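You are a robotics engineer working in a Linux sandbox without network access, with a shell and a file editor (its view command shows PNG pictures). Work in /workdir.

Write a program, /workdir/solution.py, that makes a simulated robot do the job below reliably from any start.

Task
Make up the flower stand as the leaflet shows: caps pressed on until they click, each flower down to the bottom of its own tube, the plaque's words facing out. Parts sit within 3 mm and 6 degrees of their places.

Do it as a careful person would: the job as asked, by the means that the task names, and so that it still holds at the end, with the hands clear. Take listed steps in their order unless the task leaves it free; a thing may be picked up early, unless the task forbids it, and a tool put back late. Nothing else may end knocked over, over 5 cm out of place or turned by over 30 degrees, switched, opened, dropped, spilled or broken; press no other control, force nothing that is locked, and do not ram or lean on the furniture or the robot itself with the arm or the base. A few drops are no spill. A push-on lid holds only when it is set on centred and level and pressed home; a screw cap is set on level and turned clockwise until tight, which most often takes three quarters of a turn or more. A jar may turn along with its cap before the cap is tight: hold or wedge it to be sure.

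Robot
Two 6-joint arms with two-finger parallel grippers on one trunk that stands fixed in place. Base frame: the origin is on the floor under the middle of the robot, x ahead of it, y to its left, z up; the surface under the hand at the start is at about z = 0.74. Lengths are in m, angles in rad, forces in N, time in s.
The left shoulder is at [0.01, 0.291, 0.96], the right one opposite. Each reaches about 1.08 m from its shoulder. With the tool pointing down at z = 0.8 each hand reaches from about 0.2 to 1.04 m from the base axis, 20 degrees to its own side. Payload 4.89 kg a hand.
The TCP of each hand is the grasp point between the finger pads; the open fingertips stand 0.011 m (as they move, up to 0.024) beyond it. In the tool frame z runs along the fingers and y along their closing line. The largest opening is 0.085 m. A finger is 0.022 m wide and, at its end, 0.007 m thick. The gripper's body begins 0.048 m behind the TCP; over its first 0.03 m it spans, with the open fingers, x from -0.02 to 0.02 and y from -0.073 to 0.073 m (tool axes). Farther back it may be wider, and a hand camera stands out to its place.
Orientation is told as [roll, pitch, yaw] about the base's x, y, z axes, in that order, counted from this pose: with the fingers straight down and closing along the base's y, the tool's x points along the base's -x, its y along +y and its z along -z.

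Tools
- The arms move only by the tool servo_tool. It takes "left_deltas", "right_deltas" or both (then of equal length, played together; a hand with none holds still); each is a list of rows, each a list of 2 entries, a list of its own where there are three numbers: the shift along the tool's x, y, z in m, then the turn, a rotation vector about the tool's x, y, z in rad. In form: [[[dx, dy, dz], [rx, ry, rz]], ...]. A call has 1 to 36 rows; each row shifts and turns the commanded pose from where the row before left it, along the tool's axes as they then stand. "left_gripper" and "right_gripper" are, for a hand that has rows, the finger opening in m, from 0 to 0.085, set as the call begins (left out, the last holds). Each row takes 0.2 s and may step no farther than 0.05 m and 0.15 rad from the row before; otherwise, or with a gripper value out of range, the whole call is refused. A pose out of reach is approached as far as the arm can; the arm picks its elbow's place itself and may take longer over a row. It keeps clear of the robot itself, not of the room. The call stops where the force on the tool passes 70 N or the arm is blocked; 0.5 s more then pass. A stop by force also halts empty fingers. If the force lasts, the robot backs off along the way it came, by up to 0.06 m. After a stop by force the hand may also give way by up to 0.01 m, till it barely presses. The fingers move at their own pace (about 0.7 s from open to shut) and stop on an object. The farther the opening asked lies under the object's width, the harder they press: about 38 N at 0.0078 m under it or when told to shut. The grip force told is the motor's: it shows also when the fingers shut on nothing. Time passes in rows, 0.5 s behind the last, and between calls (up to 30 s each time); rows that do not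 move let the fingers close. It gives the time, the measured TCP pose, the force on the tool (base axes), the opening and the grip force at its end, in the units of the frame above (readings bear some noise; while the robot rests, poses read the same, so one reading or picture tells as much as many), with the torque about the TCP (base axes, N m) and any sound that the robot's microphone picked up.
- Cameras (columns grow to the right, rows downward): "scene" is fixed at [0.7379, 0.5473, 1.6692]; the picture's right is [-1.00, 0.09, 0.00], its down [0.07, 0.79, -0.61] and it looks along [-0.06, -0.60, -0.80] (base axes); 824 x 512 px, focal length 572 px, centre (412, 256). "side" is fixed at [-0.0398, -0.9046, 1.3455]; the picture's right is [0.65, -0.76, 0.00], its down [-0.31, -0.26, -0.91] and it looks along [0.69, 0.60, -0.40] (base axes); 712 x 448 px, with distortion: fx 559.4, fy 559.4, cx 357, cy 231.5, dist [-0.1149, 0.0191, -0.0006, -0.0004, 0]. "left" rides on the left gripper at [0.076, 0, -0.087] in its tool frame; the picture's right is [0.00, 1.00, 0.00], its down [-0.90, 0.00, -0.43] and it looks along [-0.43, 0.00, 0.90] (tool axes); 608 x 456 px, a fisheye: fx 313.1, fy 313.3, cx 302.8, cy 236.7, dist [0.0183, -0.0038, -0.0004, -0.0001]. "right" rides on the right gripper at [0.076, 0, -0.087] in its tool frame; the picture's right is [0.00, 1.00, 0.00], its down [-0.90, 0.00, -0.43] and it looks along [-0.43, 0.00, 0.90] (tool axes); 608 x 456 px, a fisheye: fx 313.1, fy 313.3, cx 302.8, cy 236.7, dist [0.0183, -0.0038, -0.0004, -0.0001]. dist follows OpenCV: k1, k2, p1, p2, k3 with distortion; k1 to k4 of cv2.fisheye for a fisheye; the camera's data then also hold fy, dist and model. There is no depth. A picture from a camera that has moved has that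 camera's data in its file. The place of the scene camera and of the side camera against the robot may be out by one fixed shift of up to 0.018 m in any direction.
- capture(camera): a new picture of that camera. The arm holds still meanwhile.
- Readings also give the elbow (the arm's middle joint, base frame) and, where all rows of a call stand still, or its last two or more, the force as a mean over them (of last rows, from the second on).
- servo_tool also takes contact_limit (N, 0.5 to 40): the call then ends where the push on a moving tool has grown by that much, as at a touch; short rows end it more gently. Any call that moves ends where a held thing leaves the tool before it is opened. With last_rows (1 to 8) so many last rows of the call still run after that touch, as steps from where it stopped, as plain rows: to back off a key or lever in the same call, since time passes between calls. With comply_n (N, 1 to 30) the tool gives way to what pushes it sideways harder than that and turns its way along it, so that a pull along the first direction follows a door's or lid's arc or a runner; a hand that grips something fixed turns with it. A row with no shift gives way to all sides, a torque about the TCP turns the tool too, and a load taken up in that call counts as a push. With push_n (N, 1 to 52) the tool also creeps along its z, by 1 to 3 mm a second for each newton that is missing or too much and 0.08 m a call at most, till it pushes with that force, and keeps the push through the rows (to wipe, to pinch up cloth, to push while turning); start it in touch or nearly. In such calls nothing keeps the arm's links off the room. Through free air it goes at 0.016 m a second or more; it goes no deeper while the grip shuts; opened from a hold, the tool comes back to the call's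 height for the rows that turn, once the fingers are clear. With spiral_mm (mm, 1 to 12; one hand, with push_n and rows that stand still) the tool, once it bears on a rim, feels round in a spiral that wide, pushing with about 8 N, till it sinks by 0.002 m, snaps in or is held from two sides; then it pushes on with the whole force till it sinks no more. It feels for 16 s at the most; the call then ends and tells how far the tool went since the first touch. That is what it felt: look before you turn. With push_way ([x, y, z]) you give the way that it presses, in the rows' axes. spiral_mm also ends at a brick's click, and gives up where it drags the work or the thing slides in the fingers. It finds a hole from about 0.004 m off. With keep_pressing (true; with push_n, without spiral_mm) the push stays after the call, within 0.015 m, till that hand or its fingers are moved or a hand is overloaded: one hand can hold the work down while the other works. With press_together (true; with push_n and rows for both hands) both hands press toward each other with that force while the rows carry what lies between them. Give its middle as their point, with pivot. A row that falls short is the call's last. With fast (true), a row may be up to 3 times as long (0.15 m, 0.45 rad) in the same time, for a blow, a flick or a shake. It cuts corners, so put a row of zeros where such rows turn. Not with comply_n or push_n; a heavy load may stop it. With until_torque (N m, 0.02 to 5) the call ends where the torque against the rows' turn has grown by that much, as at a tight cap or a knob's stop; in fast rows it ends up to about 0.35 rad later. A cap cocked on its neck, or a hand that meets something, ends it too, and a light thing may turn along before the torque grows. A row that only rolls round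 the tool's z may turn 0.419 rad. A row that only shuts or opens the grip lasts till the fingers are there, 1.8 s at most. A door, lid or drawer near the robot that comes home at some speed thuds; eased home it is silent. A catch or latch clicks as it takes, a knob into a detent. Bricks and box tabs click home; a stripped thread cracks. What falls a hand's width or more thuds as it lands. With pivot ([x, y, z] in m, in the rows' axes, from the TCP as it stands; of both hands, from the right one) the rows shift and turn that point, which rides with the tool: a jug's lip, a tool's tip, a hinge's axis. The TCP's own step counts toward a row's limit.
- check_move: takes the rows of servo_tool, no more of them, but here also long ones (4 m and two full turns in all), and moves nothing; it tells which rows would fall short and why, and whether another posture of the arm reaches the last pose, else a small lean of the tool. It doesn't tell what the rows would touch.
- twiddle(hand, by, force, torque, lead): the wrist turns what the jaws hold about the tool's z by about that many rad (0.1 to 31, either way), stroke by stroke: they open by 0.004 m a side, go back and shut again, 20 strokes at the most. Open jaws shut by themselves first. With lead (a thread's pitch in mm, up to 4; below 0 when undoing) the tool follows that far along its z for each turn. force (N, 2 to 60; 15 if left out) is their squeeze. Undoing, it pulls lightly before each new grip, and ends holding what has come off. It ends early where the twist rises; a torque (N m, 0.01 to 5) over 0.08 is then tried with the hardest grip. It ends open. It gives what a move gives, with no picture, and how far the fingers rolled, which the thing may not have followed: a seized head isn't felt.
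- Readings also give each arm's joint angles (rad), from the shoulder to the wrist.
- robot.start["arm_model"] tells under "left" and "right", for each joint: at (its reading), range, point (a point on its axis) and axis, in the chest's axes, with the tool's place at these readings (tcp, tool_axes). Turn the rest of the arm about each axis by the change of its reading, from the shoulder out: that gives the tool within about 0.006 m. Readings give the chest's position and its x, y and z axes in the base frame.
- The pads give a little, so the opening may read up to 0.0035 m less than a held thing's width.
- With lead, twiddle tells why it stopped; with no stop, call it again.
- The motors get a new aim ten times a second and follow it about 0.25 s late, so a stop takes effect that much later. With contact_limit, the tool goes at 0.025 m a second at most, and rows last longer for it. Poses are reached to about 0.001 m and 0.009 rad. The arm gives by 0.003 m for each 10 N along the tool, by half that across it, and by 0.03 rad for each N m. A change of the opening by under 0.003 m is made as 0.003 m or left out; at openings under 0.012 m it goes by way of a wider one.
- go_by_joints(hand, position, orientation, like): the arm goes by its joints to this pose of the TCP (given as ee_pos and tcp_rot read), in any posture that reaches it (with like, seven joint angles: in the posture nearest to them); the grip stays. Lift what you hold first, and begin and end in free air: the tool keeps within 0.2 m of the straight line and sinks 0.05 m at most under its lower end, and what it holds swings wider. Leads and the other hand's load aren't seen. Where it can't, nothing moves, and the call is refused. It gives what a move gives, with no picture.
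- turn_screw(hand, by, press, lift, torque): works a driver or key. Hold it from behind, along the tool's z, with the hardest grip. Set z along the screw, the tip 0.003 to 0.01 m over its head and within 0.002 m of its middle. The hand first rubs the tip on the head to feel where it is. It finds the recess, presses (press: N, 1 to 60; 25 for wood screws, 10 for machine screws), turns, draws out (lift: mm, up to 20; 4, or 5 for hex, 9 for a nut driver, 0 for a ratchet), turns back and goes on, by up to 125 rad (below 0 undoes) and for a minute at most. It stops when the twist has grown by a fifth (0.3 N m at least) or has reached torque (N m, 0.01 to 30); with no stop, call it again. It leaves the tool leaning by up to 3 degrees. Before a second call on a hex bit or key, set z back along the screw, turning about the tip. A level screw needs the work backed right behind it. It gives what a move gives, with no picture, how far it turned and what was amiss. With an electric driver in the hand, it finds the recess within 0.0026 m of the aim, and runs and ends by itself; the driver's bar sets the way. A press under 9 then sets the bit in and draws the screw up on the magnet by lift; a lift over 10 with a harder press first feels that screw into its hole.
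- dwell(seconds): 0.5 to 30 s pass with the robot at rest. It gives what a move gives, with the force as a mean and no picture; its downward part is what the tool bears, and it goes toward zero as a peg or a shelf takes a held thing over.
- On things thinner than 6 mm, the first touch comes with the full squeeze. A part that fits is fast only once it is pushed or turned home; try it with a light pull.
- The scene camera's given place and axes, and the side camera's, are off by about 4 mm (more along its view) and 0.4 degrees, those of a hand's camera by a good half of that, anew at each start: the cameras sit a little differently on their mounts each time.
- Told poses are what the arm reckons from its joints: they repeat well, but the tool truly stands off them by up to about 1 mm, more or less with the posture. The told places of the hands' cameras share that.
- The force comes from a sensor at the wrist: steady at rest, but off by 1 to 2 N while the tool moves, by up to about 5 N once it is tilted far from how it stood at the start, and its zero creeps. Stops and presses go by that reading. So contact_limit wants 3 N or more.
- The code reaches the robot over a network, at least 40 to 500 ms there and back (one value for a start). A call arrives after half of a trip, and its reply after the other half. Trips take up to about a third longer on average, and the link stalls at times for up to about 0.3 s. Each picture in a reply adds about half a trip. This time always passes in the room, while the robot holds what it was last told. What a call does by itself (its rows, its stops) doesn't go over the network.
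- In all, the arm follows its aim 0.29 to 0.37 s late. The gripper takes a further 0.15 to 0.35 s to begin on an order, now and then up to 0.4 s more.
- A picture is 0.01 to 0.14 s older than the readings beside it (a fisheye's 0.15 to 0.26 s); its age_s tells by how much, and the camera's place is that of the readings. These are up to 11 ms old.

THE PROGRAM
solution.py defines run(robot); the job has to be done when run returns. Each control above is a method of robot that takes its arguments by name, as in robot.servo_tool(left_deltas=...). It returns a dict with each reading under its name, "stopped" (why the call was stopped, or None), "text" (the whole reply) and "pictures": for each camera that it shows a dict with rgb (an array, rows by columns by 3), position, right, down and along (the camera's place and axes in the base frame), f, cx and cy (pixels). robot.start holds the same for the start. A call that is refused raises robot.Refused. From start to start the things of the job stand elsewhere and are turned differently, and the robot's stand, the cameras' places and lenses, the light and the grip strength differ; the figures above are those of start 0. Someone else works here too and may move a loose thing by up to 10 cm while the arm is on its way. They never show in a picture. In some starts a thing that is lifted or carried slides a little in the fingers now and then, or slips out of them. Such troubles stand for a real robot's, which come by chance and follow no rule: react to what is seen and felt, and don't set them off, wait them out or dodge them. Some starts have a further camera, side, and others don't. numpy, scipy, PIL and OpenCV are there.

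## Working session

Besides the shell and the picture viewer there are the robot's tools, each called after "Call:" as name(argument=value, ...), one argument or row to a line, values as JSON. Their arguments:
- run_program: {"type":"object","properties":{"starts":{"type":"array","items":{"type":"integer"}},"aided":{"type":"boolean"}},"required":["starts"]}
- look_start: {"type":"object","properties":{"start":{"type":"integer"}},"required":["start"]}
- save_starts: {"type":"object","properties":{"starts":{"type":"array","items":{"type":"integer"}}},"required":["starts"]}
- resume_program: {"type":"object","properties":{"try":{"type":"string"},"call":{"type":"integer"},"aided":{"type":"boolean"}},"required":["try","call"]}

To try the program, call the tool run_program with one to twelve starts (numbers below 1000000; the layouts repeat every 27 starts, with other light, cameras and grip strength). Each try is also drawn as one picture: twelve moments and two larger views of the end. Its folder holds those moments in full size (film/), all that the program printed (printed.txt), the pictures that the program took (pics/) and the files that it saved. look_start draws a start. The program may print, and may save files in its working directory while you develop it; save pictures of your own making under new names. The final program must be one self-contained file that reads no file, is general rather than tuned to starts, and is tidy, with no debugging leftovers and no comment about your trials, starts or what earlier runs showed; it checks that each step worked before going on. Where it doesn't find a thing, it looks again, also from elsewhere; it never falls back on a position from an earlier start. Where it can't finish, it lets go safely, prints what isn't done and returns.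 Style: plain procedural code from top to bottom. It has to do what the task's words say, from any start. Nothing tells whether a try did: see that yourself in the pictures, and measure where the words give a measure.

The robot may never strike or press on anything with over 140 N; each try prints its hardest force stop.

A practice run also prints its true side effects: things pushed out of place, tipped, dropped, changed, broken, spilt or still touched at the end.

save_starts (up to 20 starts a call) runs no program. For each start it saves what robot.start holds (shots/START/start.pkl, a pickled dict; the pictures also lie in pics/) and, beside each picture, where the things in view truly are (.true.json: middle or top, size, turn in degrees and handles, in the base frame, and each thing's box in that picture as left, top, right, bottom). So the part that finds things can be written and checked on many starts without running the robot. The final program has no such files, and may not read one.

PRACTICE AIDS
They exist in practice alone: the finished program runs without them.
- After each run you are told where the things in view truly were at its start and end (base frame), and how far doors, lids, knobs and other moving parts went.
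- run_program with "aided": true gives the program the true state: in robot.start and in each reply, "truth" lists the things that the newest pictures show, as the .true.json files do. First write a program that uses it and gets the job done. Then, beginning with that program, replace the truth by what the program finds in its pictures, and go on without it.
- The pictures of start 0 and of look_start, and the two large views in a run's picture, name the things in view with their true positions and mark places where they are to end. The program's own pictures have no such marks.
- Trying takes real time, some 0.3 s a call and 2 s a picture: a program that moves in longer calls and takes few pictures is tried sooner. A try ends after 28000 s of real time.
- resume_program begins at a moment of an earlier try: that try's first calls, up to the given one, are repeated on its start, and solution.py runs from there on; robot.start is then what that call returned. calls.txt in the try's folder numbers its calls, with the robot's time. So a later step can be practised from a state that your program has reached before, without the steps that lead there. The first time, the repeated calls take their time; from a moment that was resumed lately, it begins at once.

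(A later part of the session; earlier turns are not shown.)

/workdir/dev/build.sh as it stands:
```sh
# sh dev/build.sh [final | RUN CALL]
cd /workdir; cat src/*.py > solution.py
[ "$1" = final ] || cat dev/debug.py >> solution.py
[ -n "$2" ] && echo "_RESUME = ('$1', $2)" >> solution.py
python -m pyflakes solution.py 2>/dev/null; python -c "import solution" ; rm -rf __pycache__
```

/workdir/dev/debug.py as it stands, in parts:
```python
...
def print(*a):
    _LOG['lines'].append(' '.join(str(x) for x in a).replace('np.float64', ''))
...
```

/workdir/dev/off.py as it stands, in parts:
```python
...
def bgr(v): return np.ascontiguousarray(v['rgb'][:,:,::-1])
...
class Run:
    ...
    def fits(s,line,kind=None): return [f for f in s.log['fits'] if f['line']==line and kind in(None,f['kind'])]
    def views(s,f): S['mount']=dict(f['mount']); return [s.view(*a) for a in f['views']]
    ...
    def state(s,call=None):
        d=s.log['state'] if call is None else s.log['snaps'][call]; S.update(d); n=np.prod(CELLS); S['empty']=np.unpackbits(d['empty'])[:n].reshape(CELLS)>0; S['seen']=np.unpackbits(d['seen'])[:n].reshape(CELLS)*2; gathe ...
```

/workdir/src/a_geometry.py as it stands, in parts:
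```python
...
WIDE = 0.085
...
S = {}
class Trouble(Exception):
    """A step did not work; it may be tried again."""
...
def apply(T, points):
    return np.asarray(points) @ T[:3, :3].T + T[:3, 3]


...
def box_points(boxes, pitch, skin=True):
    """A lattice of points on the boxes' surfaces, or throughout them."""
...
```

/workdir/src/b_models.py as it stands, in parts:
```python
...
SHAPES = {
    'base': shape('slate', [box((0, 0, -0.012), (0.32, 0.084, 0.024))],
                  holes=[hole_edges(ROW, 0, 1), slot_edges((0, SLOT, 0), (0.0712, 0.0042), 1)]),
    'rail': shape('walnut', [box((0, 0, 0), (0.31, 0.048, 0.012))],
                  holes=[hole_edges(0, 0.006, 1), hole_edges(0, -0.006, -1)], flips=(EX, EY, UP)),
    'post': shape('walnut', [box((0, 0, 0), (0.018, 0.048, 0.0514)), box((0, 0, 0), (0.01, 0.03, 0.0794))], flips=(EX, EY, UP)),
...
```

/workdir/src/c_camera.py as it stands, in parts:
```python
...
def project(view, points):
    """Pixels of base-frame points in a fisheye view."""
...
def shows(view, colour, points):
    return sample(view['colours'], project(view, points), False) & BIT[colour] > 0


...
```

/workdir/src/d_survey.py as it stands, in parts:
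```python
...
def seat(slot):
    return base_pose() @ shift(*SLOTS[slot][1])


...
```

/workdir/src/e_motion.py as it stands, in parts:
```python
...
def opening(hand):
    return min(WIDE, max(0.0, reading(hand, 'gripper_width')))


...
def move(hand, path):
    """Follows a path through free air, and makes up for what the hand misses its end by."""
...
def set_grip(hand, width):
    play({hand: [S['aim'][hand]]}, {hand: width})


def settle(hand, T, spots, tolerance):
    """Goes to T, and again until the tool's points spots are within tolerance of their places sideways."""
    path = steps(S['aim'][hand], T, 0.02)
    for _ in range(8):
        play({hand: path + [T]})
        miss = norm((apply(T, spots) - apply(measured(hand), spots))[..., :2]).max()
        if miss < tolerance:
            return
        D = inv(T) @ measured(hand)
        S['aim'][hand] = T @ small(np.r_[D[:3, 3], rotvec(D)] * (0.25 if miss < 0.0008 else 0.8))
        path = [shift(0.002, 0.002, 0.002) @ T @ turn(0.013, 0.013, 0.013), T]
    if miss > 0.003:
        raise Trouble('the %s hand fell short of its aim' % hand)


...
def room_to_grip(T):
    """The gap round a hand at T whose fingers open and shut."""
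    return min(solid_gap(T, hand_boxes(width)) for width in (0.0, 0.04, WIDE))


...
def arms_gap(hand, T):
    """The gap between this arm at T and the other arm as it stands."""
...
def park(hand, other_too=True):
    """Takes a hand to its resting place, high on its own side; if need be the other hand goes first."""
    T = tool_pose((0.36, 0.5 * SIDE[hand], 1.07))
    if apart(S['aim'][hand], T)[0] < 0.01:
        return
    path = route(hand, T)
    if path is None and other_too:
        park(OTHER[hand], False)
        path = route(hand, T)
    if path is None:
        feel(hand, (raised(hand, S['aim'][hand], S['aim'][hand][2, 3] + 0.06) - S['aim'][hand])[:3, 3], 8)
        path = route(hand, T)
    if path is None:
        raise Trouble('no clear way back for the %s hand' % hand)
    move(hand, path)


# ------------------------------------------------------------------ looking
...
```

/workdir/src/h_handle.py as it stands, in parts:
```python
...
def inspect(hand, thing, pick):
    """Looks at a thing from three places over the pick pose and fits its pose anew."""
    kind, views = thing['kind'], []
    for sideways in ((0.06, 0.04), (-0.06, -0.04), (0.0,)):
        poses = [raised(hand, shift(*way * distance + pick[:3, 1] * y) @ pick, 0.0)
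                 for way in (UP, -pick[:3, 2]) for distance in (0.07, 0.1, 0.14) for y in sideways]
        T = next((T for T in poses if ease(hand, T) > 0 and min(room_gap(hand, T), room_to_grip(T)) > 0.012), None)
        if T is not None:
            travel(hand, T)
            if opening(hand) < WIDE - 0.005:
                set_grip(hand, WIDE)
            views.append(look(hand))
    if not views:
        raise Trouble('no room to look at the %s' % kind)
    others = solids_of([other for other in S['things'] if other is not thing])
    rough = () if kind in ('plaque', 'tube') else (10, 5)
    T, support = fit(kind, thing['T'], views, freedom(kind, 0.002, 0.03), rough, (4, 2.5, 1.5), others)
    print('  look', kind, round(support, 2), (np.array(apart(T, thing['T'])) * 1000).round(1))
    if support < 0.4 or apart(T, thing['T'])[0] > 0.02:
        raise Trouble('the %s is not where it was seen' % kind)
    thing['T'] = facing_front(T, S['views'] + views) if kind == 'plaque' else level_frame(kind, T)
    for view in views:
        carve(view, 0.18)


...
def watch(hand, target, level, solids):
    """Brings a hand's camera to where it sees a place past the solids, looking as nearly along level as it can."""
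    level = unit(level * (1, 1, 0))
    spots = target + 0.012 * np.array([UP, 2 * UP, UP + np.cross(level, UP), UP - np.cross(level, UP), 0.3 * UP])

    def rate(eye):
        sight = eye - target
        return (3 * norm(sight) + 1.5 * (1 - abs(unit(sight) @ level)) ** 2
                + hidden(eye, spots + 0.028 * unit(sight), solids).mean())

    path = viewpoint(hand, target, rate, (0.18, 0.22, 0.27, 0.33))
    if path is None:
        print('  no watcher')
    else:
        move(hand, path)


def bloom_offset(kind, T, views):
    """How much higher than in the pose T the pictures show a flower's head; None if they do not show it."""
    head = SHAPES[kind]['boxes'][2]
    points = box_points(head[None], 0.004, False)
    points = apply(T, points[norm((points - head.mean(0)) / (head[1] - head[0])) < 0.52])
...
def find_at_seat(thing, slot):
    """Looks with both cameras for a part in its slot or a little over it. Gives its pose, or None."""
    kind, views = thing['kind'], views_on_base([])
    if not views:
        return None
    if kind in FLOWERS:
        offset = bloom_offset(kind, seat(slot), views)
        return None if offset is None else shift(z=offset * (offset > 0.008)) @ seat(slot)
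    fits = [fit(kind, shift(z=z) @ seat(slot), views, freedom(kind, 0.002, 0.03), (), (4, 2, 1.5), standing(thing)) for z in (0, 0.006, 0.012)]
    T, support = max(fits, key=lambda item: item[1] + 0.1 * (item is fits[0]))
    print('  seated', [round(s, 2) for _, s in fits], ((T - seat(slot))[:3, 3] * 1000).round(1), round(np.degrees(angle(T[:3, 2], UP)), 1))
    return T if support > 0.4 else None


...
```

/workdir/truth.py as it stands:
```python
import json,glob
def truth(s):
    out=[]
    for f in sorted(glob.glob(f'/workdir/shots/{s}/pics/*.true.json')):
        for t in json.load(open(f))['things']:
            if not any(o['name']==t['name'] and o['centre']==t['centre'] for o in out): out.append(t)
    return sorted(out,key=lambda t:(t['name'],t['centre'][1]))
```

```bash
cd /workdir && cat > dev/t6.py <<'EOF'
exec(open('/workdir/dev/off.py').read())
R=Run('026_start2'); R.state(); ims=[]
for line,kind,slot in ((215,'daisy',14),(230,'carnation',15)):
    f=R.fits(line,kind)[0]; V=R.views(f)
    for v in V:
        head = SHAPES[kind]['boxes'][2]; p=apply(seat(slot),box_points(head[None],0.008,False)); im=bgr(v).copy()
        for q in project(v,p): cv2.circle(im,tuple(int(a) for a in q),1,(0,0,255),-1)
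        print(kind,shows(v,'usable',p).mean(),shows(v,kind,p).mean()); ims.append(im)
cv2.imwrite('pics/a.png',np.vstack([np.hstack(ims[:2]),np.hstack(ims[2:])]))
EOF
python dev/t6.py; cat dev/mont.py
```

```text
daisy 0.5510204081632653 0.23809523809523808
daisy 0.24489795918367346 0.07482993197278912
carnation 0.5306122448979592 0.3469387755102041
carnation 0.24829931972789115 0.1326530612244898
import cv2,glob,numpy as np,sys
def mont(files,cols,out='/workdir/pics/a.png',rot=True,scale=1.0,crop=None,label=True):
    ims=[]
    for x in files:
        im=cv2.imread(x) if isinstance(x,str) else x
        if crop: im=im[crop[1]:crop[3],crop[0]:crop[2]]
        if rot: im=cv2.rotate(im,cv2.ROTATE_180)
        if scale!=1: im=cv2.resize(im,None,fx=scale,fy=scale,interpolation=cv2.INTER_CUBIC if scale>1 else cv2.INTER_AREA)
        im=np.ascontiguousarray(im)
        if label and isinstance(x,str): cv2.putText(im,x.split('/')[-1][:-4],(5,18),0,0.6,(0,0,255),2)
        ims.append(im)
    H=max(i.shape[0] for i in ims);W=max(i.shape[1] for i in ims)
    ims=[cv2.copyMakeBorder(i,0,H-i.shape[0],0,W-i.shape[1],0) for i in ims]
    while len(ims)%cols: ims.append(np.zeros_like(ims[0]))
    cv2.imwrite(out,np.vstack([np.hstack(ims[i:i+cols]) for i in range(0,len(ims),cols)]))
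```

View /workdir/pics/a.png

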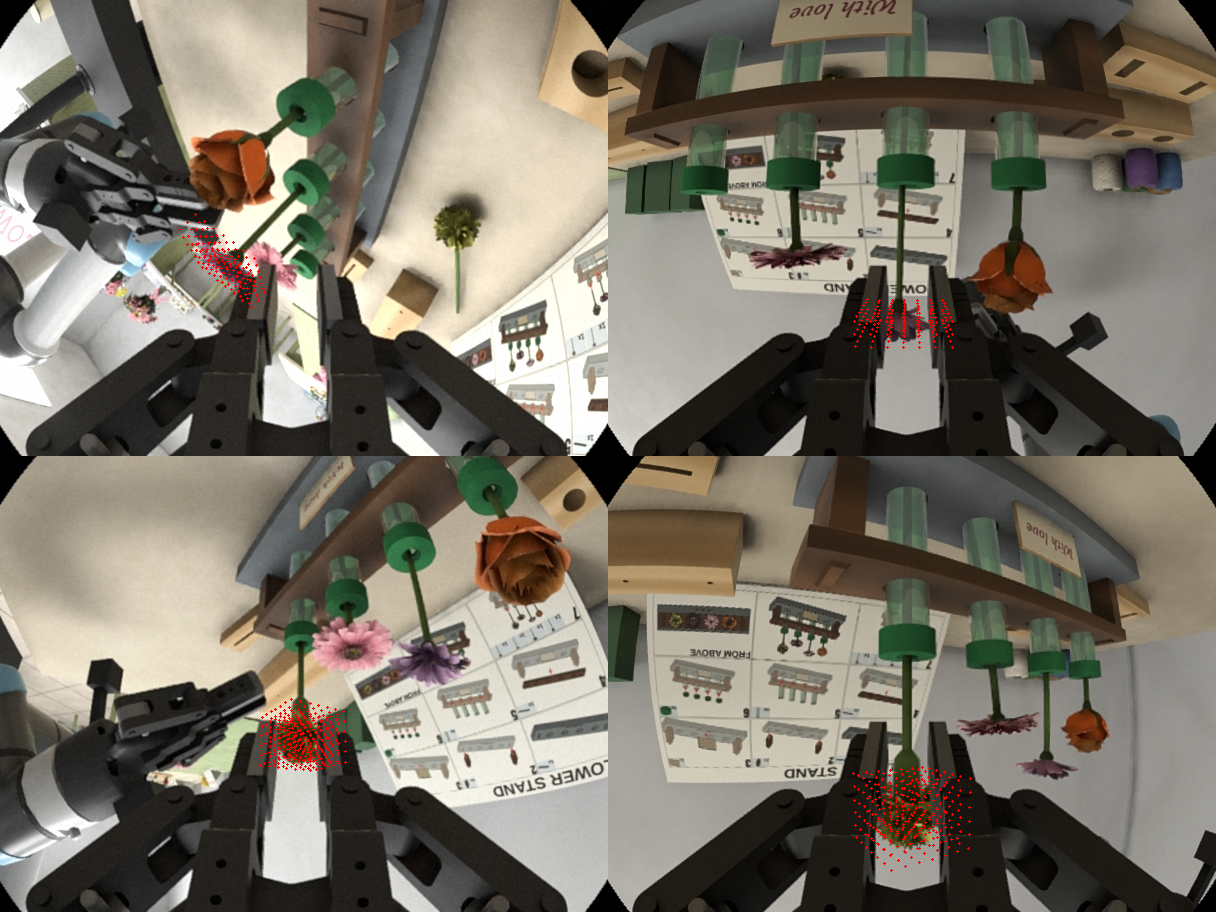

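```bash
cd /workdir && python - <<'EOF'
p='/workdir/src/e_motion.py'; s=open(p).read()
s=s.replace('''        raise Trouble('no clear way back for the %s hand' % hand)
    move(hand, path)
''','''        raise Trouble('no clear way back for the %s hand' % hand)
    move(hand, path)
    open_wide(hand)
''')
s=s.replace('''def settle(hand''','''def open_wide(hand):
    if not S['held'][hand] and opening(hand) < WIDE - 0.005:
        set_grip(hand, WIDE)


def settle(hand''')
open(p,'w').write(s)
p='/workdir/src/h_handle.py'; s=open(p).read()
s=s.replace('''            if opening(hand) < WIDE - 0.005:
                set_grip(hand, WIDE)
''','''            open_wide(hand)
''')
s=s.replace("return T if support > 0.4 else None","return T if support > (0.45 if kind == 'tube' else 0.58) else None")
s=s.replace('''    else:
        move(hand, path)


def bloom''','''    else:
        move(hand, path)
        if room_to_grip(path[-1]) > 0.012 and arms_gap(hand, path[-1]) > 0.04:
            open_wide(hand)


def bloom''')
open(p,'w').write(s)
p='/workdir/src/f_stock.py'; s=open(p).read()
s=s.replace('''        set_grip(hand, WIDE)
''','''        open_wide(hand)
''')
open(p,'w').write(s)
EOF
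sh dev/build.sh
```

```text
(no output)
```

Call:
run_program(
  starts=[1,3,4,6],
)

```text
start 1: the program ran to its end; ended at 1257 s after 596 calls; force stops 0; side effects: none; picture: runs/031_start1/film.png
truly, at the start (base frame, m): slate stand base middle [0.62, -0.053, 0.752], turned -87.0 degrees; stand post middle [0.693, 0.451, 0.78], turned -114.0 degrees; stand post middle [0.351, 0.169, 0.78], turned 3.0 degrees; top rail middle [0.509, 0.01, 0.746], turned -96.0 degrees; water tube middle [0.744, 0.383, 0.805], turned -87.0 degrees; short rose middle [0.469, -0.274, 0.752], turned 167.0 degrees; water tube middle [0.747, 0.323, 0.805], turned -87.0 degrees; short daisy middle [0.849, -0.434, 0.754], turned 180.0 degrees; water tube middle [0.751, 0.263, 0.805], turned -87.0 degrees; short gerbera middle [0.682, -0.548, 0.755], turned -24.0 degrees; water tube middle [0.754, 0.204, 0.805], turned -87.0 degrees; short carnation middle [0.617, -0.471, 0.754], turned 177.0 degrees; gift plaque middle [0.595, -0.29, 0.772], turned -83.0 degrees; tube cap middle [0.664, 0.36, 0.747], turned 157.0 degrees; tube cap middle [0.526, 0.214, 0.747], turned -156.0 degrees; tube cap middle [0.429, 0.064, 0.747], turned 3.0 degrees
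truly, at the end (base frame, m): slate stand base middle [0.62, -0.053, 0.752], turned -87.0 degrees; stand post middle [0.621, 0.084, 0.79], turned -87.0 degrees; stand post middle [0.635, -0.19, 0.79], turned -87.0 degrees; top rail middle [0.628, -0.053, 0.822], turned -87.0 degrees; water tube middle [0.632, -0.146, 0.805], turned -149.0 degrees; short rose middle [0.625, 0.041, 0.845], turned 96.0 degrees; water tube middle [0.629, -0.084, 0.805], turned -159.0 degrees; short daisy middle [0.625, -0.023, 0.851], turned 108.0 degrees; water tube middle [0.626, -0.022, 0.805], turned -85.0 degrees; short gerbera middle [0.628, -0.085, 0.832], turned -37.0 degrees; water tube middle [0.624, 0.04, 0.805], turned -84.0 degrees; short carnation middle [0.633, -0.146, 0.862], turned 155.0 degrees; gift plaque middle [0.59, -0.054, 0.774], turned -87.0 degrees; tube cap middle [0.632, -0.146, 0.861], turned 129.0 degrees; tube cap middle [0.624, 0.041, 0.862], turned -168.0 degrees; tube cap middle [0.626, -0.022, 0.861], turned 9.0 degrees
placed 16 cpu 126 |

start 3: the program ran to its end; ended at 874 s after 426 calls; force stops 0; side effects: none; picture: runs/031_start3/film.png
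truly, at the start (base frame, m): slate stand base middle [0.61, -0.057, 0.752], turned -91.0 degrees; stand post middle [0.9, 0.21, 0.78], turned 128.0 degrees; stand post middle [0.461, 0.308, 0.78], turned -32.0 degrees; top rail middle [0.428, -0.222, 0.746], turned 72.0 degrees; water tube middle [0.746, 0.319, 0.805], turned -96.0 degrees; short rose middle [0.578, -0.464, 0.752], turned -100.0 degrees; water tube middle [0.74, 0.259, 0.805], turned -96.0 degrees; short daisy middle [0.858, -0.438, 0.754], turned 2.0 degrees; water tube middle [0.734, 0.199, 0.805], turned -96.0 degrees; short gerbera middle [0.806, -0.381, 0.755], turned 77.0 degrees; water tube middle [0.728, 0.14, 0.805], turned -96.0 degrees; short carnation middle [0.757, -0.163, 0.755], turned 143.0 degrees; gift plaque middle [0.549, -0.336, 0.772], turned -100.0 degrees; tube cap middle [0.773, -0.048, 0.747], turned 85.0 degrees; tube cap middle [0.695, -0.083, 0.747], turned 59.0 degrees; tube cap middle [0.489, -0.011, 0.747], turned -1.0 degrees
truly, at the end (base frame, m): slate stand base middle [0.61, -0.057, 0.752], turned -91.0 degrees; stand post middle [0.612, -0.193, 0.793], turned 89.0 degrees; stand post middle [0.616, 0.081, 0.793], turned -91.0 degrees; top rail middle [0.61, -0.055, 0.825], turned 89.0 degrees; water tube middle [0.614, 0.037, 0.806], turned -142.0 degrees; short rose middle [0.578, -0.464, 0.752], turned -100.0 degrees; water tube middle [0.74, 0.259, 0.805], turned -96.0 degrees; short daisy middle [0.858, -0.438, 0.754], turned 2.0 degrees; water tube middle [0.734, 0.199, 0.805], turned -96.0 degrees; short gerbera middle [0.806, -0.381, 0.755], turned 77.0 degrees; water tube middle [0.358, 0.501, 0.798], turned -36.0 degrees; short carnation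 middle [0.757, -0.163, 0.755], turned 143.0 degrees; gift plaque middle [0.579, -0.057, 0.774], turned -91.0 degrees; tube cap middle [0.773, -0.048, 0.747], turned 85.0 degrees; tube cap middle [0.695, -0.083, 0.747], turned 59.0 degrees; tube cap middle [0.489, -0.011, 0.747], turned -1.0 degrees
placed 5 cpu 94 | TROUBLE the post has left the fingers | TROUBLE the tube does not go in | TROUBLE the tube cannot go in as it is held | TROUBLE the tube cannot go in as it is held | TROUBLE no place to put the tube down | TROUBLE the tube cannot go in as it is held | TROUBLE the tube cannot go in as it is held | TROUBLE no place to put the tube down | Not done: tube, tube, tube, cap, cap, cap, cap, gerbera, rose, daisy, carnation

start 4: the program ran to its end; ended at 1626 s after 927 calls; force stops 9, the hardest at 110 N; side effects: none; picture: runs/031_start4/film.png
truly, at the start (base frame, m): slate stand base middle [0.759, 0.016, 0.752], turned -89.0 degrees; stand post middle [0.908, 0.166, 0.78], turned 176.0 degrees; stand post middle [0.545, 0.169, 0.78], turned -86.0 degrees; top rail middle [0.651, -0.088, 0.746], turned 98.0 degrees; water tube middle [0.903, 0.445, 0.805], turned -90.0 degrees; short rose middle [0.883, -0.099, 0.752], turned 43.0 degrees; water tube middle [0.903, 0.385, 0.805], turned -90.0 degrees; short daisy middle [0.91, -0.461, 0.754], turned 144.0 degrees; water tube middle [0.902, 0.325, 0.805], turned -90.0 degrees; short gerbera middle [0.743, -0.448, 0.755], turned 148.0 degrees; water tube middle [0.902, 0.265, 0.805], turned -90.0 degrees; short carnation middle [1.02, -0.338, 0.754], turned -162.0 degrees; gift plaque middle [0.747, -0.258, 0.772], turned -76.0 degrees; tube cap middle [0.6, 0.114, 0.747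], turned 16.0 degrees; tube cap middle [0.644, 0.174, 0.747], turned -90.0 degrees; tube cap middle [0.975, 0.3, 0.747], turned 23.0 degrees
truly, at the end (base frame, m): slate stand base middle [0.76, 0.016, 0.752], turned -89.0 degrees; stand post middle [0.769, -0.12, 0.79], turned 91.0 degrees; stand post middle [0.766, 0.154, 0.79], turned -89.0 degrees; top rail middle [0.767, 0.017, 0.822], turned 91.0 degrees; water tube middle [0.767, 0.11, 0.806], turned -144.0 degrees; short rose middle [0.883, -0.099, 0.752], turned 43.0 degrees; water tube middle [0.768, -0.014, 0.805], turned -105.0 degrees; short daisy middle [0.91, -0.461, 0.754], turned 144.0 degrees; water tube middle [0.767, 0.048, 0.821], turned -144.0 degrees; short gerbera middle [0.743, -0.448, 0.755], turned 148.0 degrees; water tube middle [0.768, -0.076, 0.805], turned -116.0 degrees; short carnation middle [1.02, -0.338, 0.754], turned -162.0 degrees; gift plaque middle [0.729, 0.016, 0.774], turned -90.0 degrees; tube cap middle [0.767, 0.11, 0.861], turned -8.0 degrees; tube cap middle [0.762, 0.038, 0.875], turned -66.0 degrees; tube cap middle [0.768, -0.014, 0.861], turned -7.0 degrees
placed 11 cpu 211 | TROUBLE stopped in row 5 (right hand): the held thing left the tool | TROUBLE stopped in row 3 (left hand): the force on the tool passed its limit at 76 N (the readings are from after the stop) | TROUBLE the cap does not go in | TROUBLE the left hand fell short of its aim | TROUBLE the right hand fell short of its aim | TROUBLE the cap does not sit in its place | TROUBLE stopped in row 22 (right hand): the force on the tool passed its limit at 79 N (the readings are from after the stop) (hand on the other arm) | TROUBLE the right hand met something | TROUBLE stopped in row 4 (right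 hand): the force on the tool passed its limit at 88 N (the readings are from after the stop) (hand on the other

start 6: the program ran to its end; ended at 2172 s after 1055 calls; force stops 0; side effects: ts cap0 on the floor; picture: runs/031_start6/film.png
truly, at the start (base frame, m): slate stand base middle [0.666, -0.145, 0.752], turned -91.0 degrees; stand post middle [0.816, -0.026, 0.78], turned 127.0 degrees; stand post middle [0.758, 0.393, 0.78], turned 67.0 degrees; top rail middle [0.553, -0.115, 0.746], turned -89.0 degrees; water tube middle [0.769, 0.297, 0.805], turned -86.0 degrees; short rose middle [0.413, -0.32, 0.752], turned 131.0 degrees; water tube middle [0.772, 0.237, 0.805], turned -86.0 degrees; short daisy middle [0.797, -0.638, 0.754], turned -84.0 degrees; water tube middle [0.776, 0.177, 0.805], turned -86.0 degrees; short gerbera middle [0.635, -0.575, 0.755], turned 84.0 degrees; water tube middle [0.78, 0.117, 0.805], turned -86.0 degrees; short carnation middle [0.883, -0.537, 0.755], turned 14.0 degrees; gift plaque middle [0.691, -0.388, 0.772], turned -71.0 degrees; tube cap middle [0.572, 0.205, 0.747], turned -111.0 degrees; tube cap middle [0.755, -0.136, 0.747], turned 172.0 degrees; tube cap middle [0.632, 0.257, 0.747], turned -16.0 degrees
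truly, at the end (base frame, m): slate stand base middle [0.535, 0.144, 0.752], turned -77.0 degrees; stand post middle [0.452, 0.141, 0.749], turned 1.0 degrees; stand post middle [0.666, -0.025, 0.749], turned -77.0 degrees; top rail middle [0.607, -0.124, 0.764], turned -6.0 degrees; water tube middle [0.818, -0.175, 0.752], turned 180.0 degrees; short rose middle [0.413, -0.32, 0.752], turned 131.0 degrees; water tube middle [0.636, -0.149, 0.76], turned 166.0 degrees; short daisy middle [0.797, -0.638, 0.754], turned -84.0 degrees; water tube middle [0.579, -0.08, 0.759], turned -3.0 degrees; short gerbera middle [0.635, -0.575, 0.755], turned 84.0 degrees; water tube middle [0.514, -0.075, 0.76], turned 3.0 degrees; short carnation middle [0.883, -0.537, 0.755], turned 14.0 degrees; gift plaque middle [0.505, 0.138, 0.774], turned -77.0 degrees; tube cap middle [0.023, -1.452, 0.015], turned -145.0 degrees; tube cap middle [0.625, -0.212, 0.755], turned -8.0 degrees; tube cap middle [0.515, -0.13, 0.766], turned 10.0 degrees
placed 11 cpu 235 | TROUBLE the left hand met something | TROUBLE the cap is not where it was seen | TROUBLE the cap is not where it was seen | TROUBLE the cap does not go in | TROUBLE the left hand met something | TROUBLE stopped in row 36 (left hand): the held thing left the tool | TROUBLE no way to take hold of the cap | TROUBLE no loose cap was found | TROUBLE the right hand met something | TROUBLE stopped in row 17 (right hand): the held thing left the tool | TROUBLE the cap does not sit in its place | TROUBLE the right hand met something | TROUBLE stopped in row 19 (right hand): the held thing left the tool | Not done: cap, gerbera, rose, daisy, carnation
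```

```bash
cd /workdir; grep -v "  base \[" runs/031_start3/log.txt | cut -c1-170 | head -120
```

```text
0   missing []
1   missing []
2 FILL 0 post call 32 t 83
3   look post 0.84 [ 1.4 17.4]
4   plan right 0.01 [0.461 0.309 0.806] 0 0.042
5   grip 18.0 28.7
6   put 0 0
7 TROUBLE the post has left the fingers
8   missing []
9 FILL 0 post call 69 t 171
10   look post 0.91 [ 0.5 11.5]
11   plan left 0.01 [0.62  0.081 0.817] 0 0.042
12   grip 18.0 28.9
13   put 0 0
15   measure 0.86 [ 0.5 -0.3 -0. ] [ 3.2  1.6 -1.9]
17   measure 0.8 [-0.2  0.2  0.3] [-9.3  0.5 -0.9]
18   lower True 1.0 [0.0, 0.1, 1.6] 18.0
20   seated [(0.85), (0.58), (0.52)] [-0.3  0.1  0.3] 0.2
21 FILL 1 post call 99 t 232
22   look post 0.82 [ 0.7 10.8]
23   plan left 0.06 [0.899 0.211 0.807] 0 0.042
24   grip 18.0 29.5
25   put 0 0
26   short 3.1 7 [0.8, -1.5, -0.6]
28   measure 0.91 [ 0.  -0.3 -0.7] [ 4.8  6.6 -0. ]
30   measure 0.88 [0.  0.1 0.4] [-2.3 -0.2 -1. ]
31   lower True 1.1 [-0.3, -0.2, 1.4] 18.0
33   seated [(0.86), (0.66), (0.5)] [ 0.1 -0.1  0.3] 0.2
34 FILL 2 plaque call 130 t 290
35   look plaque 0.81 [0.3 8. ]
36   plan right 0.05 [ 0.549 -0.336  0.8  ] 0 0.027
37   grip 2.8 23.4
38   put 0 0
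40   measure 0.84 [-0.2 -0.   0.9] [ 0.5 -2.2 -1.1]
42   measure 0.85 [ 0.  -0.2 -0.2] [ 2.5 -1.9 -0.3]
43   lower True 0.7 [0.5, -0.3, 0.5] 2.8
45   seated [(0.74), (0.73), (0.65)] [-0.4 -0.6 -0.1] 0.9
46 FILL 3 rail call 161 t 350
47   look rail 0.99 [1.  3.6]
48   plan left 0.04 [ 0.429 -0.222  0.764] 0 0.072
49   grip 48.0 28.9
50   put 0 0
52   measure 0.9 [-0.6  0.5 -0.5] [-6.3 -1.9 -3. ]
54   measure 0.9 [ 0.4 -0.6 -0.4] [-2.1 -2.   0.3]
55   lower True 0.7 [-0.6, 0.3, 2.0] 48.0
57   seated [(0.89), (0.89), (0.46)] [-0.1  0.   0.7] 0.4
58 FILL 4 tube call 189 t 401
59   look tube 0.74 [ 0.7 16.1]
60   plan left 0.02 [0.745 0.319 0.863] 2 0.049
61   grip 25.2 29.0
62   put 0 0
64   mate 0.94 [-0.4, 0.3]
65   measure 0.73 [-1.3  0.1 -0.5] [-2.  33.7 -0. ]
67   mate 0.95 [-0.4, 0.2]
68   measure 0.65 [-0.3  0.   0.6] [-0.8  2.5  0. ]
69   lower True 0.8 [-0.1, -0.2, 1.1] 25.2
71   seated [(0.69), (0.46), (0.43)] [0.3 0.7 0.3] 0.2
72 FILL 5 tube call 222 t 462
73   look tube 0.75 [ 1.  11.8]
74   plan left 0.02 [0.728 0.141 0.864] 1 0.049
75   grip 25.6 28.7
76   put 0 0
78   mate 0.86 [-0.5, 0.2]
79   measure 0.7 [ 0.  -0.3  0.4] [-4.  -5.5  0. ]
81   mate 0.87 [-0.4, 0.2]
82   measure 0.74 [ 0.1 -0.1  2.4] [ -3.5 -26.5   0. ]
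83   lower True 14.6 [0.3, -0.3, 0.8] 25.2
84   spiral 
85   lower True 14.1 [1.2, -1.0, 0.0] 25.2
86   spiral it sank and bears again, or is held from
87   lower True 3.6 [-0.1, -0.3, 0.5] 25.2
89   mate 0.87 [0.0, -0.5]
90   measure 0.69 [0.1 0.9 1.3] [  6.4 -17.3  -0. ]
91   lower True 4.8 [-0.7, 0.1, 1.0] 25.2
92   spiral 
93   lower True 4.4 [0.7, 0.9, 1.2] 25.2
94   spiral 
95   lower True 4.3 [0.6, 3.1, 1.3] 25.2
97   mate 0.87 [-0.4, -0.7]
98   measure 0.76 [-0.3  0.2  1.6] [ 6.1 -0.2  0. ]
99   lower True 5.7 [-0.4, 0.3, 0.4] 24.8
100   spiral 
101   lower True 5.6 [1.1, 2.2, 0.4] 24.4
102   spiral 
103   lower True 5.7 [0.4, 3.0, 1.5] 24.4
105   mate 0.86 [-0.1, -0.8]
106   measure 0.77 [ 0.8  0.4 -0.8] [ 5.9 11.2 -0. ]
107   lower True 79.3 [-0.1, -0.7, 0.6] 24.4
108   lower True 79.3 [0.2, -0.4, 0.8] 24.4
110   mate 0.87 [-0.1, -0.7]
111   measure 0.73 [-0.7 -0.3  1.6] [ 1.3 -6.5  0. ]
112   lower True 80.2 [-0.1, -0.4, 0.2] 24.4
113   lower True 16.8 [-0.4, -0.3, 0.2] 24.4
114   spiral it sank and bears again, or is held from
115   lower True 6.3 [-0.9, -0.7, 0.5] 24.4
117   mate 0.85 [-0.1, 0.1]
118   measure 0.61 [ 0.4  0.  -0.9] [-0.8  4.1 -0. ]
119   lower True 79.8 [-0.2, -0.3, 1.1] 24.4
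120   lower True 79.7 [-0.3, -0.1, 1.0] 24.4
122   mate 0.85 [-0.2, 0.1]
123   measure 0.68 [-0.3 -0.2  2.1] [ -2.9 -20.   -0. ]
124   lower True 81.8 [0.2, -0.3, 1.1] 24.4
125   lower True 81.7 [0.2, -0.4, 1.2] 24.4
127   mate 0.85 [-0.5, 0.1]
128   measure 0.73 [0.3 0.1 1.2] [ -1.1 -11.4   0. ]
129   lower True 82.9 [0.5, -0.5, 0.9] 24.4
130   lower True 82.9 [0.6, -0.6, 0.8] 24.4
132   mate 0.86 [-1.4, 0.7]
133   measure 0.75 [-0.1  0.1  0.4] [-1.6 -2.8  0. ]
134   lower True 83.8 [0.3, -0.4, 1.1] 24.4
135   lower True 83.6 [0.1, -0.4, 0.7] 24.4
137   mate 0.87 [-2.5, 0.9]
138   measure 0.66 [ 0.3 -0.1 -1.4] [-0.5  6.1  0. ]
139   lower True 85.3 [0.5, 0.2, 1.9] 24.4
140   lower True 85.5 [0.7, 0.0, 1.6] 24.4
142   mate 0.85 [-3.1, 0.2]
143   measure 0.65 [-0.4 -0.2 -0.4] [-0.3 11.3 -0. ]
144   lower True 85.4 [0.8, -0.8, 2.1] 24.4
145   lower True 85.6 [1.2, -0.3, 1.9] 24.4
147   mate 0.87 [-2.2, 0.2]
```

View /workdir/runs/031_start6/film.png

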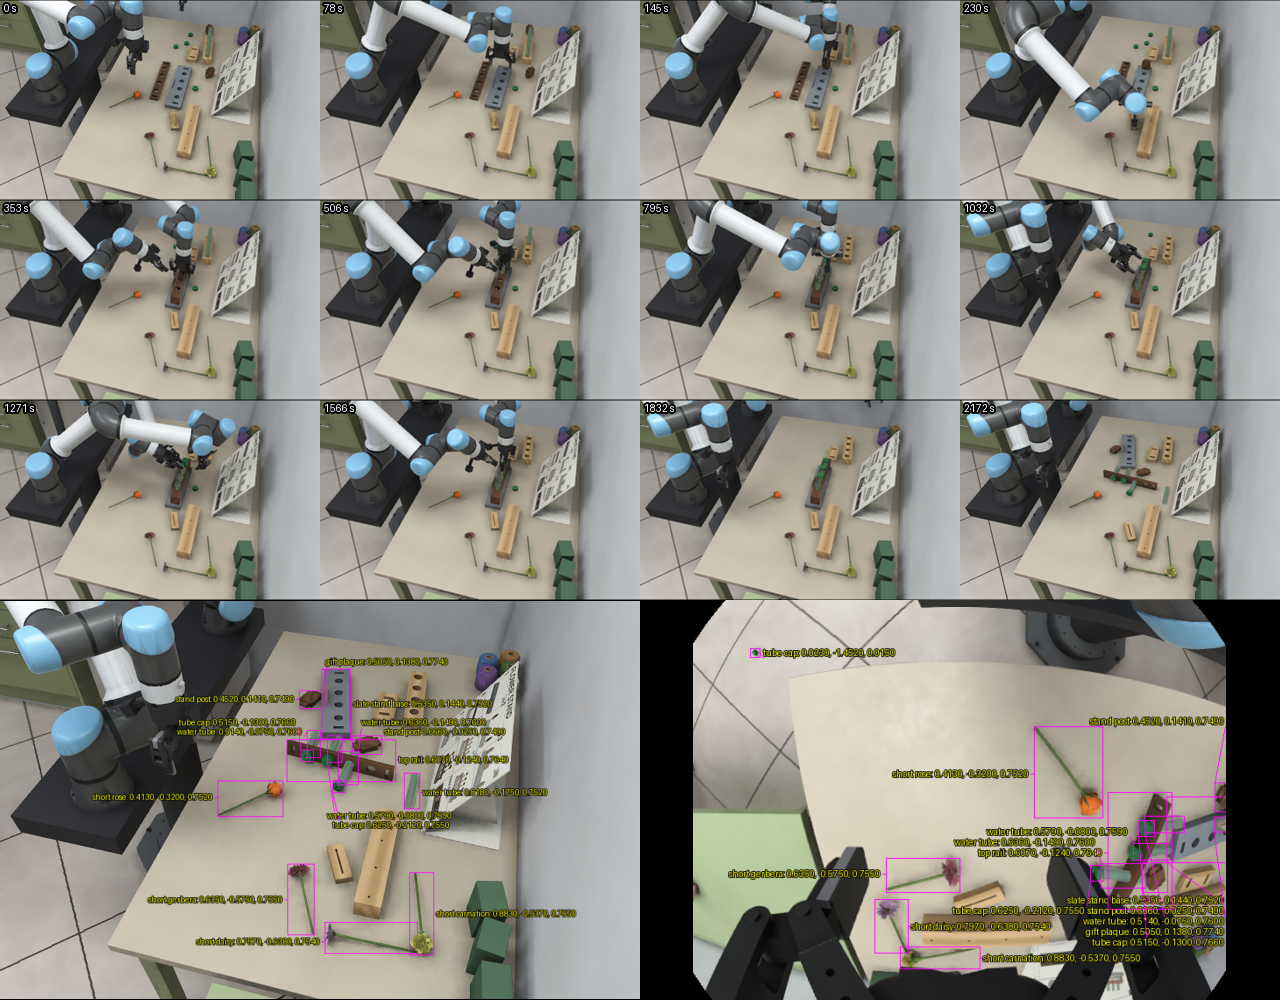

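```bash
cd /workdir && sed -n '/FILL 8/,$p' runs/031_start6/log.txt | grep -v "  base \[\|  put 0" | sed 's/  */ /g' | cut -c1-110 | head -150
```

```text
123 FILL 8 cap call 312 t 729
124 look cap 0.9 [ 0.6 12.5]
125 plan left 0.04 [0.633 0.257 0.766] 0 0.055
126 grip 18.0 44.1
129 mate 0.53 [-0.4, 0.7]
130 measure 0.54 [-1.1 -0.2 1.6] [ 1.000e-01 1.027e+02 -0.000e+00]
132 mate 0.43 [-0.5, 0.7]
133 measure 0.82 [ 0.3 0.5 -0.1] [ -0. -76.2 0. ]
134 lower True 3.4 [0.1, -0.4, 2.2] 31.6
135 press False [-0.4, -0.2, 17.1]
137 seated [(0.92), (0.93), (0.32)] [-0. 0.6 3.6] 0.2
138 press 25 True -16.6
140 seated [(0.93), (0.3), (0.27)] [0.7 0. 0.4] 0.3
141 FILL 9 cap call 351 t 811
142 look cap 0.95 [1.2 5.9]
143 plan right 0.05 [0.571 0.206 0.766] 0 0.055
144 grip 17.7 44.1
147 mate 0.54 [0.8, 0.1]
148 measure 0.43 [0.9 0. 0. ] [-0.1 16.4 -0. ]
150 mate 0.51 [0.7, 0.3]
151 measure 0.8 [ 0.2 -0.8 0.4] [ 0.2 -13.3 -0. ]
152 lower True 1.3 [-0.8, 1.6, 1.5] 31.3
153 press False [-0.7, 1.0, 19.8]
155 seated [(0.91), (0.91), (0.57)] [1.1 0.4 1.9] 0.1
156 short 56.9 344 [-16.9, 21.5, 14.9]
157 TROUBLE the left hand met something
158 short 167.2 266 [-0.3, -0.6, 1.2]
159 missing []
160 FILL 9 cap call 403 t 911
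161 look cap 0.27 [ 2.3 19.2]
162 TROUBLE the cap is not where it was seen
163 missing []
164 FILL 9 cap call 429 t 958
165 look cap 0.37 [3.6 4.1]
166 TROUBLE the cap is not where it was seen
167 missing []
168 FILL 9 cap call 455 t 1010
169 short 3.6 9 [-0.3, 3.3, 3.4]
170 look cap 0.45 [ 4.1 21.8]
171 plan left 2.46 [ 0.663 -0.115 0.871] 59 0.045
172 grip 32.5 43.2
173 put 60 0
175 mate 0.57 [0.8, 0.1]
176 measure 0.41 [ 3.3 0.3 -0.2] [ -0.3 -210.9 -0. ]
178 mate 0.5 [0.7, 0.1]
179 measure 0.47 [ 4.6 0.1 -4.5] [ 0. 99.9 0. ]
180 lower True 13.3 [-0.1, 3.7, 5.1] 32.5
181 lower True 13.1 [0.5, 3.1, 5.6] 32.5
183 mate 0.43 [0.4, -0.3]
184 measure 0.48 [ 0.1 0.6 -1.4] [0.000e+00 2.077e+02 1.000e-01]
185 lower True 13.3 [-0.1, 2.7, 3.1] 31.6
186 lower True 12.6 [-0.4, 3.0, 4.5] 31.6
188 mate 0.46 [0.7, -0.1]
189 measure 0.59 [-2.4 -0.1 0.4] [-0.2 1.8 -0. ]
190 lower True 12.4 [-0.1, 2.9, 4.8] 31.6
191 lower True 12.0 [0.2, 3.2, 3.9] 31.3
193 mate 0.46 [1.3, 0.1]
194 measure 0.61 [-1.2 -0. -0.9] [ 0.2 19.8 0. ]
195 lower True 10.9 [-0.1, 2.3, 4.0] 30.8
196 lower True 10.8 [0.4, 2.3, 4.8] 30.8
198 mate 0.38 [0.8, 0.1]
199 measure 0.57 [-1.5 -0.3 -4.7] [ 0.1 -53.8 -0. ]
200 lower True 7.2 [0.3, 3.4, 3.7] 30.8
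201 lower True 5.8 [-0.1, 3.0, 4.9] 30.8
203 mate 0.39 [0.7, 0.4]
204 measure 0.62 [0.3 0.3 2.3] [ -0.2 -171.7 -0. ]
205 lower True 9.0 [0.3, 3.5, 5.2] 30.8
206 lower True 8.7 [0.1, 3.3, 4.8] 30.4
208 mate 0.41 [0.9, 0.7]
209 measure 0.48 [ 2.4 -0.1 3.3] [ 0.2 20.2 0. ]
210 lower True 12.5 [0.6, 3.5, 4.9] 30.4
211 lower True 12.4 [0.6, 2.8, 5.2] 30.4
213 mate 0.42 [1.2, 0.8]
214 measure 0.56 [1.3 0.1 1.5] [1.000e-01 1.019e+02 0.000e+00]
215 lower True 14.3 [-0.3, 4.0, 4.7] 30.4
216 lower True 14.2 [-0.3, 2.9, 5.0] 30.4
218 mate 0.42 [1.8, 1.0]
219 measure 0.46 [-1.2 -0.4 0.7] [ -0.3 -23.1 -0. ]
220 lower True 13.7 [0.2, 2.3, 5.5] 30.4
221 lower True 13.6 [0.3, 3.4, 5.2] 30.4
223 mate 0.41 [1.5, 1.2]
224 measure 0.55 [ 1.3 -0. -0.7] [ 0.2 8.9 -0. ]
225 lower True 13.4 [-0.4, 2.8, 4.5] 30.4
226 lower True 13.3 [-0.4, 2.9, 4.5] 30.4
228 mate 0.37 [1.5, 1.3]
229 measure 0.46 [0.2 1. 0.6] [ -0.1 -11.9 0. ]
230 lower True 13.8 [-0.2, 3.0, 5.6] 30.4
231 lower True 13.5 [-0.1, 3.7, 5.3] 30.4
233 mate 0.44 [1.7, 1.0]
234 measure 0.54 [-0.1 -0.8 -0.3] [ 0.2 3.8 -0. ]
235 lower True 13.2 [-0.2, 3.6, 5.3] 30.4
236 lower True 13.3 [-0.3, 2.7, 4.1] 30.4
237 TROUBLE the cap does not go in
238 FILL 9 cap call 594 t 1244
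239 put 60 0
241 mate 0.44 [1.6, 1.2]
242 measure 0.59 [-4.2 -0.3 -0.3] [ -0.3 -29.8 -0. ]
244 mate 0.38 [1.9, 1.3]
245 measure 0.45 [-0.1 0.4 1.4] [ -0.6 -44.9 0. ]
246 lower True 13.5 [0.0, 3.9, 5.1] 30.4
247 lower True 13.6 [0.2, 3.8, 5.5] 30.4
249 mate 0.46 [2.9, 1.5]
250 measure 0.45 [0.1 0. 0.6] [ -0. -36. 0.]
251 lower True 13.9 [0.1, 3.6, 5.8] 30.4
252 lower True 13.9 [-0.3, 3.6, 5.4] 30.4
254 mate 0.31 [4.0, 1.7]
255 measure 0.5 [ 0.2 -0.4 -0.2] [ 0.1 11.3 -0. ]
256 lower True 14.0 [-0.6, 3.3, 6.5] 30.4
257 lower True 13.9 [-0.2, 3.1, 6.2] 30.4
259 mate 0.38 [4.9, 1.9]
260 measure 0.46 [-0. -0.2 0. ] [-0.1 18.9 -0. ]
261 lower True 14.0 [-0.6, 2.7, 5.6] 30.4
262 lower True 14.0 [-0.4, 3.2, 6.2] 30.4
264 mate 0.22 [4.6, 1.5]
265 measure 0.51 [ 1.3 -0.5 -0.9] [ 1.000e-01 -2.024e+02 -2.000e-01]
266 lower True 13.1 [-0.3, 3.9, 6.4] 30.4
267 lower True 13.2 [0.2, 3.4, 6.3] 30.4
269 mate 0.2 [3.8, 0.9]
270 measure 0.58 [-1. 0.7 6. ] [-1.000e-01 1.825e+02 2.000e-01]
271 lower True 18.5 [-0.1, 3.3, 7.9] 30.4
272 lower True 18.6 [-0.8, 3.0, 6.4] 30.4
273 short 4.4 5 [-0.4, 3.3, 14.4]
274 TROUBLE the left hand met something
275 TROUBLE stopped in row 36 (left hand): the held thing left the tool
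277 seated [(0.2), (0.17), (0.29)] [-0.4 0.2 1. ] 0.7
279 seated [(0.17), (0.15), (0.25)] [0.5 0.4 0.4] 0.6
281 seated [(0.18), (0.2), (0.37)] [-0.3 0.5 12.2] 0.6
283 seated [(0.1), (0.2), (0.43)] [-0.5 0.7 12.3] 0.1
284 missing []
285 FILL 9 cap call 691 t 1432
286 look cap 0.89 [0.7 8.6]
287 plan left 0.07 [0.641 0.357 0.766] 1 0.055
288 grip 17.2 43.6
291 mate 0.45 [2.7, 1.4]
292 measure 0.46 [-0.2 0.1 -1.4] [0. 1.8 0. ]
294 mate 0.25 [3.0, 1.8]
295 measure 0.79 [ 0.3 -0.2 0.5] [-0.1 -4.9 0. ]
296 lower True 9.6 [-0.4, -0.6, 2.1] 30.4
297 lower True 9.6 [-0.4, -0.2, 2.0] 30.4
299 mate 0.53 [3.5, 1.8]
300 measure 0.82 [ 0. -0.1 -0.2] [ 0. -6.8 0. ]
301 lower True 9.2 [0.4, -1.1, 1.3] 30.4
302 lower True 9.2 [0.0, -0.8, 1.7] 30.4
304 mate 0.54 [3.1, 1.8]
305 measure 0.79 [-0.1 -0. 0.3] [-0. 2.5 -0. ]
306 lower True 9.3 [0.2, 0.4, 1.4] 30.4
307 lower True 9.3 [-0.2, 0.1, 2.0] 30.4
309 mate 0.46 [2.6, 1.8]
310 measure 0.77 [ 0.2 0.3 -0.2] [-0.1 -2.7 0. ]
311 lower True 9.0 [-0.1, 0.1, 1.5] 30.4
```

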